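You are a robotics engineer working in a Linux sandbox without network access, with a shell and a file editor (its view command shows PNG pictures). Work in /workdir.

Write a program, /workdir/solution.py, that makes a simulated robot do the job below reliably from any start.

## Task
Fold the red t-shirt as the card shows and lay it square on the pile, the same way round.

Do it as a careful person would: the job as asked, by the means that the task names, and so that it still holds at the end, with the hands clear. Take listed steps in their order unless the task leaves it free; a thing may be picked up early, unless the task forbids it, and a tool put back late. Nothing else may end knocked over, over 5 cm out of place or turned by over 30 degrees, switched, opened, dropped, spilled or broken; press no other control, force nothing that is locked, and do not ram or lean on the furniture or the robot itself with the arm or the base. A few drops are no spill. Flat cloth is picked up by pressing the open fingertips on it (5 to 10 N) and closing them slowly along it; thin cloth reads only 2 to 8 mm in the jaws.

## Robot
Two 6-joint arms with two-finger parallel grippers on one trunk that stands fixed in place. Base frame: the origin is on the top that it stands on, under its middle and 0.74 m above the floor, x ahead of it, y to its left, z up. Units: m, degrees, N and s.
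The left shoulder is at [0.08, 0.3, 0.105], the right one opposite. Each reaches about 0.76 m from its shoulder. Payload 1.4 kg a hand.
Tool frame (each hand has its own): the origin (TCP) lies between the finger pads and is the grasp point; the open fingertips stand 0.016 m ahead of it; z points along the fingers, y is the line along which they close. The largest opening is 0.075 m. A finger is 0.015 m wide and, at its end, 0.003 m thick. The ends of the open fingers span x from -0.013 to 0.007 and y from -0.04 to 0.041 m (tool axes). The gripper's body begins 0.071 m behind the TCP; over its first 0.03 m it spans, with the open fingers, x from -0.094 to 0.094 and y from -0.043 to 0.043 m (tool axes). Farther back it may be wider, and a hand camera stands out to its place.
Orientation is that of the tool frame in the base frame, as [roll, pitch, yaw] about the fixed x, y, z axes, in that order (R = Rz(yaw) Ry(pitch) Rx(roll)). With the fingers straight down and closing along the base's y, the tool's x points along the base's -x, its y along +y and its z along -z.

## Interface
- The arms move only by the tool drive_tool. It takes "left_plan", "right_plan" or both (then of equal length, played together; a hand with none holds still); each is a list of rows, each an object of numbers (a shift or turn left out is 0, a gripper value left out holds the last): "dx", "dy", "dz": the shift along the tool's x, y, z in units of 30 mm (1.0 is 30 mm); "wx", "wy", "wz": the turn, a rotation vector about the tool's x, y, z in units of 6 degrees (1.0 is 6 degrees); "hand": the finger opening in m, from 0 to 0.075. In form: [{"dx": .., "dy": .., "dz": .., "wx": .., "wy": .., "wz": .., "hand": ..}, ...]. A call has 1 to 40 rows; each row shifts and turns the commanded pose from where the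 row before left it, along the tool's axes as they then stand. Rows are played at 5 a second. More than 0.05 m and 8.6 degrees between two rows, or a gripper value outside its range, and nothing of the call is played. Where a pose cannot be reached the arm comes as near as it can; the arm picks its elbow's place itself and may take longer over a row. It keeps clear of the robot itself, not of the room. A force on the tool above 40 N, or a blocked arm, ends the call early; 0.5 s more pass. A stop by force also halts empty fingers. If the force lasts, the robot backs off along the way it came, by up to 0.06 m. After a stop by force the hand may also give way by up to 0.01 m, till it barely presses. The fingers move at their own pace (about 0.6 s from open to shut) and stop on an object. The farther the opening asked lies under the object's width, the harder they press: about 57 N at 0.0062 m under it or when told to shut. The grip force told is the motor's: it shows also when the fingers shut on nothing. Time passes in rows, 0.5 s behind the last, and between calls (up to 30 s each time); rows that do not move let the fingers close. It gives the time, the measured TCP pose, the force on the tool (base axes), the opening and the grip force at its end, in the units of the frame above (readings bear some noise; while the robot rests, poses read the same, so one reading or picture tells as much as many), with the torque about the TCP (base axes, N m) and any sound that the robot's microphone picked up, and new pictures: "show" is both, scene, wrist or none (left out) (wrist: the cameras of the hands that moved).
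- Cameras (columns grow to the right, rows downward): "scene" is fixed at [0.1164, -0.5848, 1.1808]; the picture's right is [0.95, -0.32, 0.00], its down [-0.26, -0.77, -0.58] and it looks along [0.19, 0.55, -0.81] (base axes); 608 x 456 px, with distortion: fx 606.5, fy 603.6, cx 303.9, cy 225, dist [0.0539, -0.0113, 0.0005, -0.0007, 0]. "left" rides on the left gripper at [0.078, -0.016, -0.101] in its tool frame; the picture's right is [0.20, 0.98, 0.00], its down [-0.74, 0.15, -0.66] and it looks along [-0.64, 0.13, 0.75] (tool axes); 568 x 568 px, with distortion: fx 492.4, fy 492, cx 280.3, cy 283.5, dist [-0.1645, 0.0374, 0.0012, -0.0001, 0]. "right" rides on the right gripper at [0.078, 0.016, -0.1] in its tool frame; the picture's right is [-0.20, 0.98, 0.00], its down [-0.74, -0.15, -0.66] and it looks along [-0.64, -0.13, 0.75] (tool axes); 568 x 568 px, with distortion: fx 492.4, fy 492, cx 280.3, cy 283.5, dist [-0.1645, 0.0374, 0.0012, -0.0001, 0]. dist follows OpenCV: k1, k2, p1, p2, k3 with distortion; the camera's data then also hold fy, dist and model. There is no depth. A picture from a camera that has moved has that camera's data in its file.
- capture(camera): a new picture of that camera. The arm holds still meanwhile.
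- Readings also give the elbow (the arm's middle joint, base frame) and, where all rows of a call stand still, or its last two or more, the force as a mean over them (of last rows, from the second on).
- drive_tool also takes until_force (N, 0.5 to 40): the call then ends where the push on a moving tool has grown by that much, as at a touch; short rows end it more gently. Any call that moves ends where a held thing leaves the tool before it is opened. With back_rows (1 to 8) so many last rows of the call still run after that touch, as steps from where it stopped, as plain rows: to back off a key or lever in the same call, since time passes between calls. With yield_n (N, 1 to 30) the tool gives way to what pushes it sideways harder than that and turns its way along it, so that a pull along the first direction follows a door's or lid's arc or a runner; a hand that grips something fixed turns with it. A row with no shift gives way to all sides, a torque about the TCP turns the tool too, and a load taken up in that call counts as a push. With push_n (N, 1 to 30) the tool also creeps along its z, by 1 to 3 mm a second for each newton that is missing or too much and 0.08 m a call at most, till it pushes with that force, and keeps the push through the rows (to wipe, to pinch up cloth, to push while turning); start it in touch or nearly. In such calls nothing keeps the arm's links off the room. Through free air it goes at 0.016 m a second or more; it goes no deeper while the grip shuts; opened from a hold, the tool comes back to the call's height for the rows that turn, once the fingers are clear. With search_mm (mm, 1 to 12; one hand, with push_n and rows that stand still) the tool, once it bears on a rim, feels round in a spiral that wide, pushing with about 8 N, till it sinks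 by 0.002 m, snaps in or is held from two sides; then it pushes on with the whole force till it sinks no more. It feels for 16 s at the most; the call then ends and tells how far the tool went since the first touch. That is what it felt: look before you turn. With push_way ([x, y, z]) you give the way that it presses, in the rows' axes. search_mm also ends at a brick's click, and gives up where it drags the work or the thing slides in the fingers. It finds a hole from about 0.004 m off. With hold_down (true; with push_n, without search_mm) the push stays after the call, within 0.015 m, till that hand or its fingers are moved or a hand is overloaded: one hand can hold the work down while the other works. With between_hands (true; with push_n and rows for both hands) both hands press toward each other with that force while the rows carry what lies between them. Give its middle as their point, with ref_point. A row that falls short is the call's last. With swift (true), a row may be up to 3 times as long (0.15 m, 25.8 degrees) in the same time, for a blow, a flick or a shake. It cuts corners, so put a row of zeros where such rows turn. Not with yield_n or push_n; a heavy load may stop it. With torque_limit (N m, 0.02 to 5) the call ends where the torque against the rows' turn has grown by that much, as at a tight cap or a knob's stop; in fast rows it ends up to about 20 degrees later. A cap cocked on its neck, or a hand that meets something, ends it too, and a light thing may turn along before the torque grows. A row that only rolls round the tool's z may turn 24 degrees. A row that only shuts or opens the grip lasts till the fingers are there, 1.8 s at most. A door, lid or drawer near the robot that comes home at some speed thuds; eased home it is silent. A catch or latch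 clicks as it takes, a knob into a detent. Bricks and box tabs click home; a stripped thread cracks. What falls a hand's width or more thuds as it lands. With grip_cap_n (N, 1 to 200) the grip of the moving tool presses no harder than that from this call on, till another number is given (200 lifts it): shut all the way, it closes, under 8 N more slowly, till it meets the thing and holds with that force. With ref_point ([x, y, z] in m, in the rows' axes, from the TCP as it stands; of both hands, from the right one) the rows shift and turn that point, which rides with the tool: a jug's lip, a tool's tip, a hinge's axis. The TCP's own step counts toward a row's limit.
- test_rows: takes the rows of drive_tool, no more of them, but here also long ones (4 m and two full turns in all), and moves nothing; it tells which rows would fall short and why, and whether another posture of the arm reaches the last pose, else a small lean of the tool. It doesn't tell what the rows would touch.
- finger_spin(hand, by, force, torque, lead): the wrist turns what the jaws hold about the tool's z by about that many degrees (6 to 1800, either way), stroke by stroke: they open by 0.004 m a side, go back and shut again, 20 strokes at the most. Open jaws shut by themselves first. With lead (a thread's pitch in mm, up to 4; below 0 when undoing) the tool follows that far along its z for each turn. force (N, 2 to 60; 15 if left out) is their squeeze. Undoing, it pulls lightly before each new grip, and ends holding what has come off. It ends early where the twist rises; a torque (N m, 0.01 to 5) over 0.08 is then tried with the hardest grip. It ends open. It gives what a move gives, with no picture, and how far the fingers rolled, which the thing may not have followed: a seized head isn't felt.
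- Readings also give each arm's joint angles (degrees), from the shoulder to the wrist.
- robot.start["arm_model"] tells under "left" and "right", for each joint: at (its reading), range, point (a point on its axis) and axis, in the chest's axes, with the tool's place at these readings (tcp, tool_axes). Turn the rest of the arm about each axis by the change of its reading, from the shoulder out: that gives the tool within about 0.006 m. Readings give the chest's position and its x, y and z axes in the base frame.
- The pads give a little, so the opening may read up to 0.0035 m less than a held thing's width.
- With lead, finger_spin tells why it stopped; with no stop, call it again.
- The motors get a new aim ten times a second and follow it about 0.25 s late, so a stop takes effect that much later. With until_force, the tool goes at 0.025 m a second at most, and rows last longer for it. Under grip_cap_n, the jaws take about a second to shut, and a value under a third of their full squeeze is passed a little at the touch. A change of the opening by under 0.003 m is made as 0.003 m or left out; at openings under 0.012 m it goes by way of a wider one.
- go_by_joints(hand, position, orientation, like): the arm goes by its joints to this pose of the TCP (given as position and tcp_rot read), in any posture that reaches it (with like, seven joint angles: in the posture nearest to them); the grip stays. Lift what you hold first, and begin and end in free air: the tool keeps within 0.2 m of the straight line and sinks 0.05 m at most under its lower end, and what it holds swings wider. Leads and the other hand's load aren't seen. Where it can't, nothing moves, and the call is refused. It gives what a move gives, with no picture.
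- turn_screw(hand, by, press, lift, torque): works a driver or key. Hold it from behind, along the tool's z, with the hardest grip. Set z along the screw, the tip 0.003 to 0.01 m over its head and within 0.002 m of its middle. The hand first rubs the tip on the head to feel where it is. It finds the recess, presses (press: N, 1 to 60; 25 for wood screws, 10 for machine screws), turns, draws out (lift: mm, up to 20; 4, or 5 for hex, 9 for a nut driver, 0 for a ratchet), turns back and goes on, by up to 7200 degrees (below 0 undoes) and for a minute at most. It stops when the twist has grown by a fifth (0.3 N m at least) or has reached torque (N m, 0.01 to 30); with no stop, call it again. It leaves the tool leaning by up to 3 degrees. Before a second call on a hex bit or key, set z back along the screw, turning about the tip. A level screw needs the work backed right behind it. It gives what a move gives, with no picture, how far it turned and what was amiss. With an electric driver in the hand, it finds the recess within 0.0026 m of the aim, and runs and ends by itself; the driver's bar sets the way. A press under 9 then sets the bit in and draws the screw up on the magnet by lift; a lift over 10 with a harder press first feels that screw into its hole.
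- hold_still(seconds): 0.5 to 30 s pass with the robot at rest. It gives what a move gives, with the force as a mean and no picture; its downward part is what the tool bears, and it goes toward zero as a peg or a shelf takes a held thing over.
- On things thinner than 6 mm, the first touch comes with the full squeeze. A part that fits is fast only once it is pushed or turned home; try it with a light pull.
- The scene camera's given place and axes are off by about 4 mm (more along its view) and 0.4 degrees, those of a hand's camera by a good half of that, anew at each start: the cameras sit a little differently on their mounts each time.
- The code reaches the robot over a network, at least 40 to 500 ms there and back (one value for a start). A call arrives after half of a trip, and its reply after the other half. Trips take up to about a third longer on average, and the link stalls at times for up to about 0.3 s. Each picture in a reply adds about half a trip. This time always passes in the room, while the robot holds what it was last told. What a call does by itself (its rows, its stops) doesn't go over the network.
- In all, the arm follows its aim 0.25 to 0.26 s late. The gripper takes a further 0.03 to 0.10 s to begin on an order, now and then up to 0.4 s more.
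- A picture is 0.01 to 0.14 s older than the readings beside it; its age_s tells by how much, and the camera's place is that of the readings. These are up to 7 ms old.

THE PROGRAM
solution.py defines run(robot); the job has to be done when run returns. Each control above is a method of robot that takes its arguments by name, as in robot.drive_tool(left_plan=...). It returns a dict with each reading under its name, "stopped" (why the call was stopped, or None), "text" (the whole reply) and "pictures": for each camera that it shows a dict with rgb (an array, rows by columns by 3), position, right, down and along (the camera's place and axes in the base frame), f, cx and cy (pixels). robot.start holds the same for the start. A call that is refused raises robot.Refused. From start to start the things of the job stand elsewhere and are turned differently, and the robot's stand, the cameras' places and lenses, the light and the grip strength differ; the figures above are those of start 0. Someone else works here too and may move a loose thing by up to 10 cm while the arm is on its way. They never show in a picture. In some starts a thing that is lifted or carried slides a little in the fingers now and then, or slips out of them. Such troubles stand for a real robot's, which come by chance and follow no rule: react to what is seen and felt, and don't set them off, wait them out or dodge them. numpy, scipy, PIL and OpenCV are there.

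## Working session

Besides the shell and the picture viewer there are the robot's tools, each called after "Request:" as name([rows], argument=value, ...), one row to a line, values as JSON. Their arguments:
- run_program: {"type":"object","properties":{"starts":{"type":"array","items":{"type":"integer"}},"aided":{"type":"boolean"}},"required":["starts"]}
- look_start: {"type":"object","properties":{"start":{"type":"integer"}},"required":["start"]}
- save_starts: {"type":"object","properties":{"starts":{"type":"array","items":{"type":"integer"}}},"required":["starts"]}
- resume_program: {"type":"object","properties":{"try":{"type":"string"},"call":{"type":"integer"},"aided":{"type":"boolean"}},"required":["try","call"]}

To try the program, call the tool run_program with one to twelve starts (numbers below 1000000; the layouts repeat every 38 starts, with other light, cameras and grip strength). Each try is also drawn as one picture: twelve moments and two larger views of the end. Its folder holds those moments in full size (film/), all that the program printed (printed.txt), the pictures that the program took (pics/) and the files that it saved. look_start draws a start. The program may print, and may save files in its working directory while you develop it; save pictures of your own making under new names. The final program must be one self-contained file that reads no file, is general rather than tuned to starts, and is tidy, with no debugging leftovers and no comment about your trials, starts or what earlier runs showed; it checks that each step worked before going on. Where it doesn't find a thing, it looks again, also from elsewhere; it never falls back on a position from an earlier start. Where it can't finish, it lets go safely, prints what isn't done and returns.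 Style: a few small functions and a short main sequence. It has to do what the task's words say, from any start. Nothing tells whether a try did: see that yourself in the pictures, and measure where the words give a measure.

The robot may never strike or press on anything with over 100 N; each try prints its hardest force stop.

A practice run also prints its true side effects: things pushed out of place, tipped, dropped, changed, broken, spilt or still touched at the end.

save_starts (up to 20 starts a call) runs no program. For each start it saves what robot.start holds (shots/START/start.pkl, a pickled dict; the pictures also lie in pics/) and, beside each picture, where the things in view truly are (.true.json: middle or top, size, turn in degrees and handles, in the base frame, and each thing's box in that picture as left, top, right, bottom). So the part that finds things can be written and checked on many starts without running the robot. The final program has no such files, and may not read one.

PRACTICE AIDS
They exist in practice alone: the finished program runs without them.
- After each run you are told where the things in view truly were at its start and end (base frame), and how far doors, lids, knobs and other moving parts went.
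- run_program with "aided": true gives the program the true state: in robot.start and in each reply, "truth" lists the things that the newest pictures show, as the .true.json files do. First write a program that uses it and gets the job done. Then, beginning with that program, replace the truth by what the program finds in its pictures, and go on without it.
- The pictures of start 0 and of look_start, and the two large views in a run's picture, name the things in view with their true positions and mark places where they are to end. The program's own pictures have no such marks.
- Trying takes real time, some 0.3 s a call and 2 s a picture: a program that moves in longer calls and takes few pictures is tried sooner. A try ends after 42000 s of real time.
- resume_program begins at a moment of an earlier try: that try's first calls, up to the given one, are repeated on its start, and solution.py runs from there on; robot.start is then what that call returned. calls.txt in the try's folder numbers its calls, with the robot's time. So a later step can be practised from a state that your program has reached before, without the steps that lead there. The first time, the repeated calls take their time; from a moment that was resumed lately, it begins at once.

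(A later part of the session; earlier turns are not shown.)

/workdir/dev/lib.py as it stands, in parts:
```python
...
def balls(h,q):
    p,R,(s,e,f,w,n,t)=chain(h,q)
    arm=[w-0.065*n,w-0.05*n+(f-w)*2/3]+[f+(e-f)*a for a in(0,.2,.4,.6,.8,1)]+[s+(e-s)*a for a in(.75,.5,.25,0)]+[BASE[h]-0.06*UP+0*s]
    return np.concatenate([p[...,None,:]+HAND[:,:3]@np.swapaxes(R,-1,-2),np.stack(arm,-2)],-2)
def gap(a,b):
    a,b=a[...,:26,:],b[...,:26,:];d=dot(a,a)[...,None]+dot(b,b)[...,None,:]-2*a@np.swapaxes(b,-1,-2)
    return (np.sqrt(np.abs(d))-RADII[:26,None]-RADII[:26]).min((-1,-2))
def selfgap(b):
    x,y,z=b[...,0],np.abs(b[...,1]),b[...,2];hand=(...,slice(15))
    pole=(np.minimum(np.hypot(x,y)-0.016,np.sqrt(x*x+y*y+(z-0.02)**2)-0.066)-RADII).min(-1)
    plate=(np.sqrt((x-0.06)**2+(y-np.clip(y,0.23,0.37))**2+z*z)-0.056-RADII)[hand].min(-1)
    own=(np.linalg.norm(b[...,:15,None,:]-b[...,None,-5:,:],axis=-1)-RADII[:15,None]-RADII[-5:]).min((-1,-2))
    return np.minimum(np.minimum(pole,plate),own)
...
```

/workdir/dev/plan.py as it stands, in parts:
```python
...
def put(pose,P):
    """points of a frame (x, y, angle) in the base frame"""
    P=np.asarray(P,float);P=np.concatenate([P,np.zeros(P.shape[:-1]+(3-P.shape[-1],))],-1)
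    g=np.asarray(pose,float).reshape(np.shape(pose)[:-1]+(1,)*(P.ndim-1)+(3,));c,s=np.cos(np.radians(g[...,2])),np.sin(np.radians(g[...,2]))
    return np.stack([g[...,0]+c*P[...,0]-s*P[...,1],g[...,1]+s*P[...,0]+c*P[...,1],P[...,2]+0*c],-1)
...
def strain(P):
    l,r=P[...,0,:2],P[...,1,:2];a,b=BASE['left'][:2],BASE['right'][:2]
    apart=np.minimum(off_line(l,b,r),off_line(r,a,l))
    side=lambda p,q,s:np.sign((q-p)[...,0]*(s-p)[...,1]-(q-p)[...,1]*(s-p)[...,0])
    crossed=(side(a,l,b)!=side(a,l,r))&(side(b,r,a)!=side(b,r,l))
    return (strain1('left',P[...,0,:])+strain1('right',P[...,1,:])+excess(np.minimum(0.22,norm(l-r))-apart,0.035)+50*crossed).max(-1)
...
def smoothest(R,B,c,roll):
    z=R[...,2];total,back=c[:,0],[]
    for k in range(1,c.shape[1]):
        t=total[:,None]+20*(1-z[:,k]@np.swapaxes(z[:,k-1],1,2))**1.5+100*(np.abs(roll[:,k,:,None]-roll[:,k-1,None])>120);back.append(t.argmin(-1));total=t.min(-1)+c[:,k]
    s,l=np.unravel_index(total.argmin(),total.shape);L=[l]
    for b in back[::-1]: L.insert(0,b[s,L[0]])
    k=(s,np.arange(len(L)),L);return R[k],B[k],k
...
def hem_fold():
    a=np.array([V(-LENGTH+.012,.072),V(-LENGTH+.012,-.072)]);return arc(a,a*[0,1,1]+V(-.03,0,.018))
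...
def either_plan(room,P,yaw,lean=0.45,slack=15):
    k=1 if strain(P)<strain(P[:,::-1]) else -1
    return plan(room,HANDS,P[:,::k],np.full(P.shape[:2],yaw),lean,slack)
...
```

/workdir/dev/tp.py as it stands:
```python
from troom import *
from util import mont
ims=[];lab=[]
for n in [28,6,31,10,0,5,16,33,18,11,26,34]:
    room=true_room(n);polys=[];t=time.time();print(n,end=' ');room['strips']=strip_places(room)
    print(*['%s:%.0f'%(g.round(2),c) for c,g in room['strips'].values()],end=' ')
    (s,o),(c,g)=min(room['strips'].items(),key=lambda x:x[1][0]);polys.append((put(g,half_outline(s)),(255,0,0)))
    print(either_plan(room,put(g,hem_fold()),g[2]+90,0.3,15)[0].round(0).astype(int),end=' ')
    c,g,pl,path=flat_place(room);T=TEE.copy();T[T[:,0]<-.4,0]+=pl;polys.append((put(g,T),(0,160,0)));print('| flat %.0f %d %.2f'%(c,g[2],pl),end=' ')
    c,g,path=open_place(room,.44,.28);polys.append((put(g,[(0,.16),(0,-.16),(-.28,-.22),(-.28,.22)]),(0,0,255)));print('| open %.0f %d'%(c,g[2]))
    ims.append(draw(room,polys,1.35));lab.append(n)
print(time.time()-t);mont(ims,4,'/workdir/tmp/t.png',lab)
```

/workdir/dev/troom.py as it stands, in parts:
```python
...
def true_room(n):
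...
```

View /workdir/tmp/t.png

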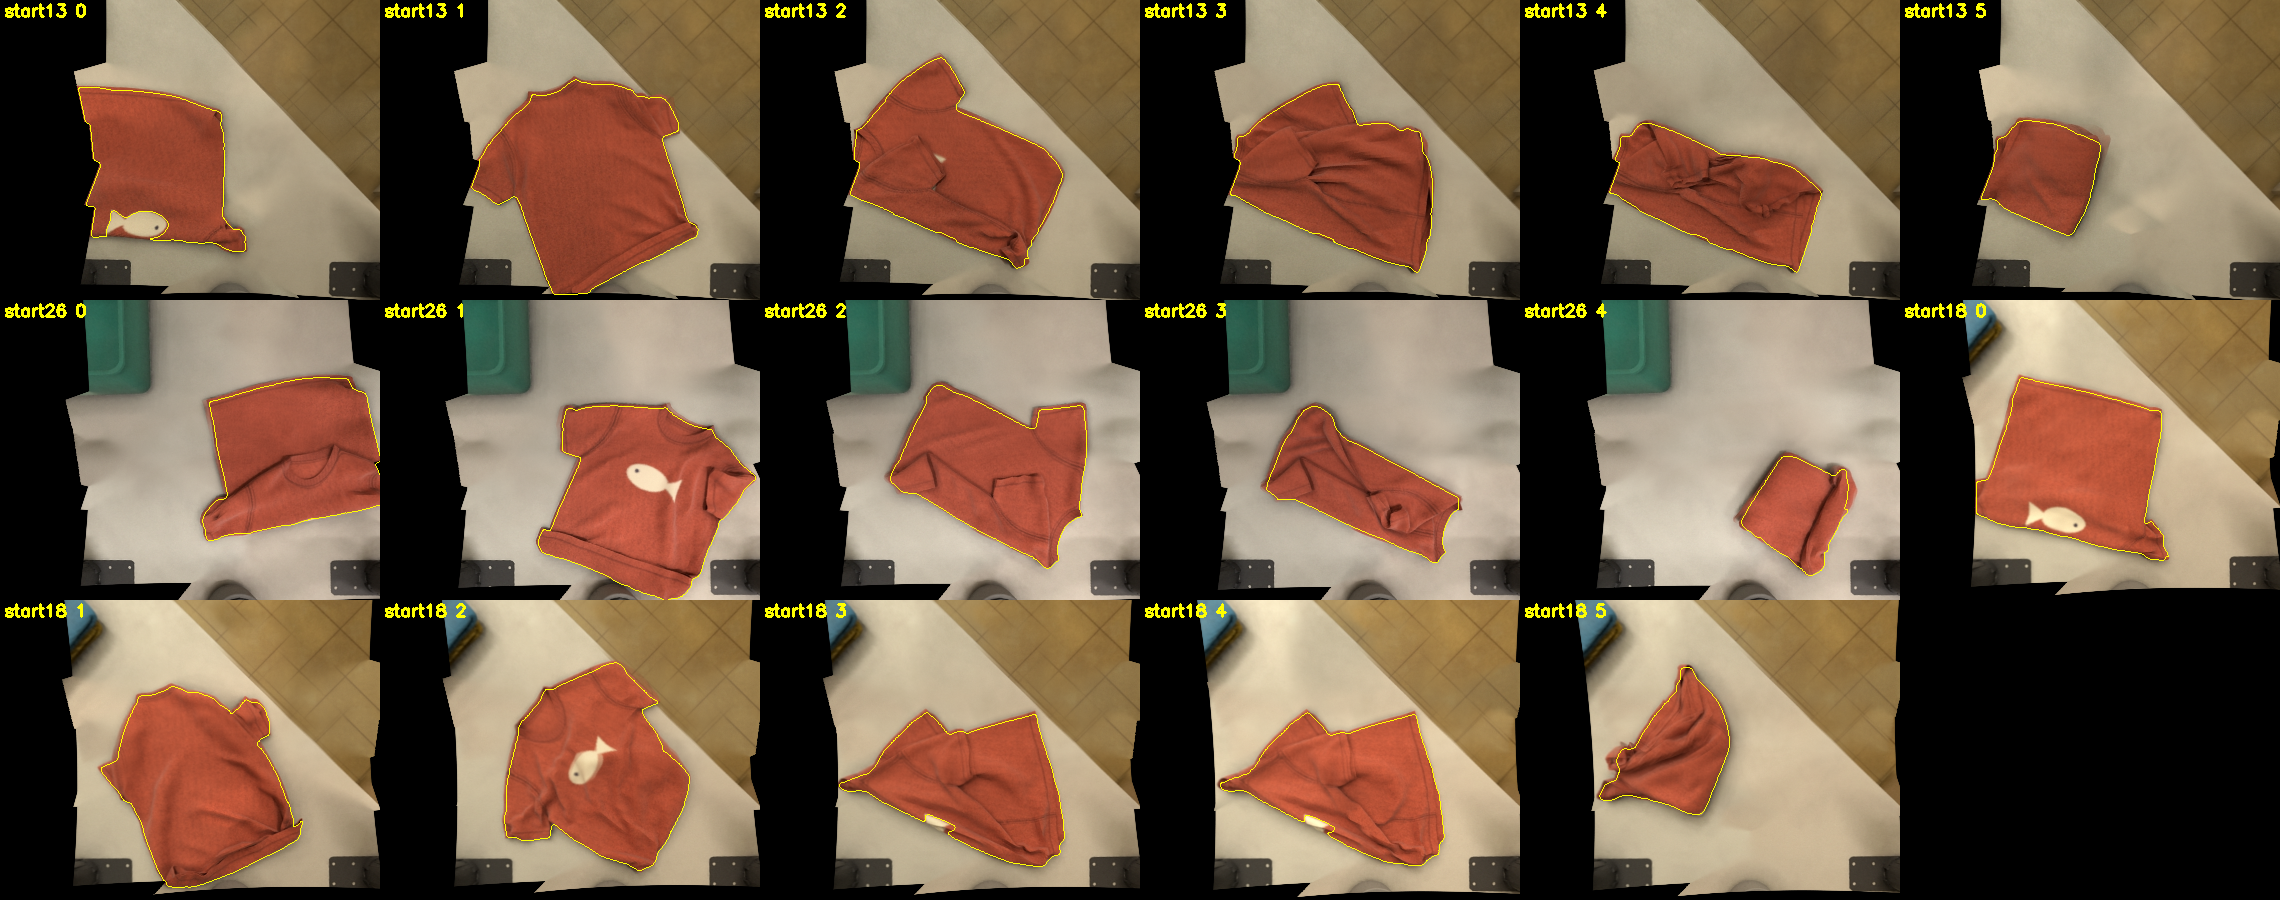

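View /workdir/tmp/card.png

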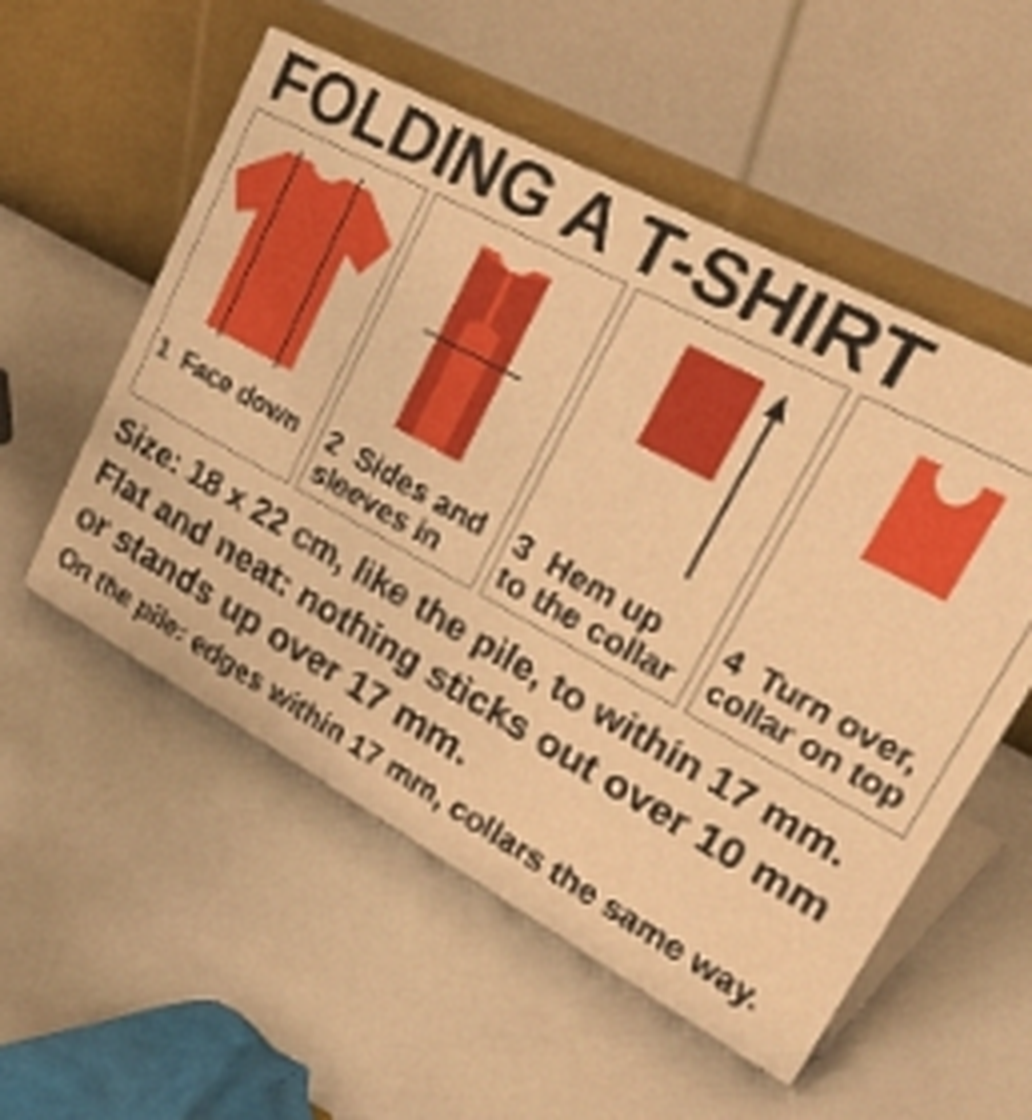

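```bash
cd /workdir/dev; sed -i 's/20\*(1-z\[:,k\]@np.swapaxes(z\[:,k-1\],1,2))\*\*1.5/20*np.abs(1-z[:,k]@np.swapaxes(z[:,k-1],1,2))**1.5/' plan.py
cat > d1.py <<'E'
from troom import *
room=true_room(18)
for g in ([0.34,0.29,67.5],[0.37,0.25,67.5],[0.3,0.25,90]):
  g=np.array(g);P=put(g,hem_fold());k=1 if strain(P)<strain(P[:,::-1]) else -1
  for yaw in (90,0):
    c,P2,R=either_plan(room,P,g[2]+yaw,0.3,15);print(g,yaw,k,c.round(0))
    B=[]
    for i,h in enumerate(HANDS):
        q,m=ik(h,P2[:,i],R[:,i]);B.append(balls(h,q));print('  ',h,P2[1,i].round(2),P2[-3,i].round(2),'m',m.round(0),'self',(selfgap(B[-1])*1e3).round(0))
    print('   gap',(gap(*B)*1e3).round(0))
E
python3 d1.py
```

```text
[ 0.34  0.29 67.5 ] 90 1 [2. 3. 2. 0. 0. 0. 0. 2. 2. 0.]
   left [ 0.11 -0.09  0.  ] [0.26 0.29 0.02] m [11. 28. 37. 27. 16. 12. 15. 30. 26. 13.] self [23. 19. 19. 62. 97. 41. 29. 32. 40. 50.]
   right [ 0.24 -0.14  0.  ] [0.4  0.23 0.02] m [10. 24. 15. 18. 22. 15. 18. 10. 18. 22.] self [123. 107. 155. 191. 189. 180. 173. 174. 171. 168.]
   gap [17. 23. 30. 29. 41. 33. 28. 26. 38. 52.]
[ 0.34  0.29 67.5 ] 0 1 [0. 1. 0. 0. 0. 0. 0. 2. 2. 0.]
   left [ 0.11 -0.09  0.  ] [0.26 0.29 0.02] m [20. 32. 22. 18. 10. 12. 16. 20. 19. 14.] self [32. 30. 47. 69. 92. 91. 67. 67. 72. 85.]
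   right [ 0.24 -0.14  0.  ] [0.4  0.23 0.02] m [18. 39. 16. 17. 16. 13. 17. 10. 18. 22.] self [ 79.  62. 105. 131. 149. 161. 154. 153. 150. 150.]
   gap [29. 28. 37. 55. 57. 57. 48. 57. 62. 62.]
[ 0.37  0.25 67.5 ] 90 1 [0. 1. 1. 0. 0. 0. 0. 2. 2. 0.]
   left [ 0.14 -0.13  0.  ] [0.29 0.25 0.02] m [30. 32. 31. 31. 22. 17. 26. 38. 36. 17.] self [ 30.  17.  20.  29. 104.  74.  38.  29.  41.  58.]
   right [ 0.27 -0.18  0.  ] [0.43 0.19 0.02] m [12. 29. 15. 18. 22. 19. 23. 16. 11. 13.] self [119. 114. 136. 177. 191. 188. 187. 186. 174. 171.]
   gap [31. 26. 46. 55. 53. 34. 42. 33. 36. 40.]
[ 0.37  0.25 67.5 ] 0 1 [0. 2. 0. 0. 0. 0. 0. 2. 2. 0.]
   left [ 0.14 -0.13  0.  ] [0.29 0.25 0.02] m [41. 47. 30. 18. 12. 15. 20. 22. 21. 19.] self [ 48.  48.  64.  86. 119. 119. 101.  92.  95. 108.]
   right [ 0.27 -0.18  0.  ] [0.43 0.19 0.02] m [11. 39. 16. 17. 18. 19. 24. 18.  9. 12.] self [ 96.  72. 113. 139. 154. 178. 169. 168. 168. 165.]
   gap [45. 27. 33. 38. 45. 45. 63. 64. 64. 64.]
[ 0.3   0.25 90.  ] 90 1 [ 1. 24.  2.  0.  0.  0.  1.  7.  8.  1.]
   left [ 0.23 -0.19  0.  ] [0.23 0.22 0.02] m [20.  4. 21. 26. 23. 20. 19. 21. 17. 10.] self [54. 12. 30. 32. 39. 55. 71. 30. 26. 43.]
   right [ 0.37 -0.19  0.  ] [0.37 0.22 0.02] m [34. 39. 32. 14. 15. 18. 10. 24. 17. 20.] self [122. 102. 137. 128. 155. 185. 171. 162. 160. 159.]
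   gap [28.  4. 35. 36. 42. 35. 34. 23. 30. 26.]
[ 0.3   0.25 90.  ] 0 1 [1. 3. 1. 0. 0. 0. 0. 2. 3. 0.]
   left [ 0.23 -0.19  0.  ] [0.23 0.22 0.02] m [51. 49. 59. 38. 31. 18. 11. 10. 17. 11.] self [74. 73. 78. 85. 96. 81. 32. 32. 35. 39.]
   right [ 0.37 -0.19  0.  ] [0.37 0.22 0.02] m [17. 35. 13. 17. 19. 23. 13. 10. 20. 22.] self [192. 194. 192. 189. 186. 167. 147. 138. 135. 137.]
   gap [31. 28. 42. 27. 48. 43. 30. 29. 27. 30.]
```

```bash
cd /workdir/dev; python3 tp.py
```

```text
28 [ 0.34  0.23 60.  ]:38 [ 2.60e-01 -3.00e-02 -1.05e+02]:1877 [2 3 2 0 0 0 0 1 1 0] | flat 42 22 0.13 | open 10 -30
6 [ 0.31  0.26 67.5 ]:35 [  0.34  -0.21 -60.  ]:49 [1 5 5 0 0 0 0 2 2 0] | flat 39 22 0.13 | open 8 37
31 [ 0.36  0.24 60.  ]:28 [  0.34  -0.21 -60.  ]:49 [2 3 2 0 0 0 0 1 1 0] | flat 32 22 0.13 | open 6 0
10 [ 0.31  0.26 67.5 ]:24 [  0.36  -0.21 -60.  ]:43 [1 5 5 0 0 0 0 2 2 0] | flat 28 22 0.13 | open 7 37
0 [ 0.34  0.29 67.5 ]:15 [  0.34  -0.21 -60.  ]:49 [2 2 2 0 0 0 0 2 2 0] | flat 18 22 0.08 | open 8 37
5 [ 0.38  0.35 60.  ]:42 [ 1.000e-01  0.000e+00 -1.425e+02]:284 [ 0 18  0  0  0  0  0  2  3  0] | flat 47 37 0.13 | open 14 15
16 [ 0.34  0.29 67.5 ]:11 [   0.18   -0.13 -105.  ]:138 [2 2 2 0 0 0 0 2 2 0] | flat 14 22 0.08 | open 3 -22
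33 [ 0.4   0.39 60.  ]:35 [ 2.4e-01 -3.0e-02 -9.0e+01]:882 [0 5 0 0 0 0 0 3 3 0] | flat 41 45 0.13 | open 8 7
18 [ 0.34  0.29 67.5 ]:10 [   0.18   -0.13 -105.  ]:134 [2 2 2 0 0 0 0 2 2 0] | flat 13 22 0.08 | open 3 -15
11 [ 0.34  0.26 75.  ]:7 [  0.36  -0.25 -67.5 ]:6 [0 1 1 0 0 0 0 2 2 0] | flat 8 -22 0.08 | open 0 15
26 [ 0.37  0.24 67.5 ]:7 [  0.36  -0.25 -67.5 ]:6 [0 1 1 0 0 0 0 2 2 0] | flat 8 -22 0.08 | open 0 15
34 [ 0.34  0.26 75.  ]:7 [  0.36  -0.25 -67.5 ]:6 [0 1 1 0 0 0 0 2 2 0] | flat 8 -22 0.08 | open 0 -15
7.677560806274414
```

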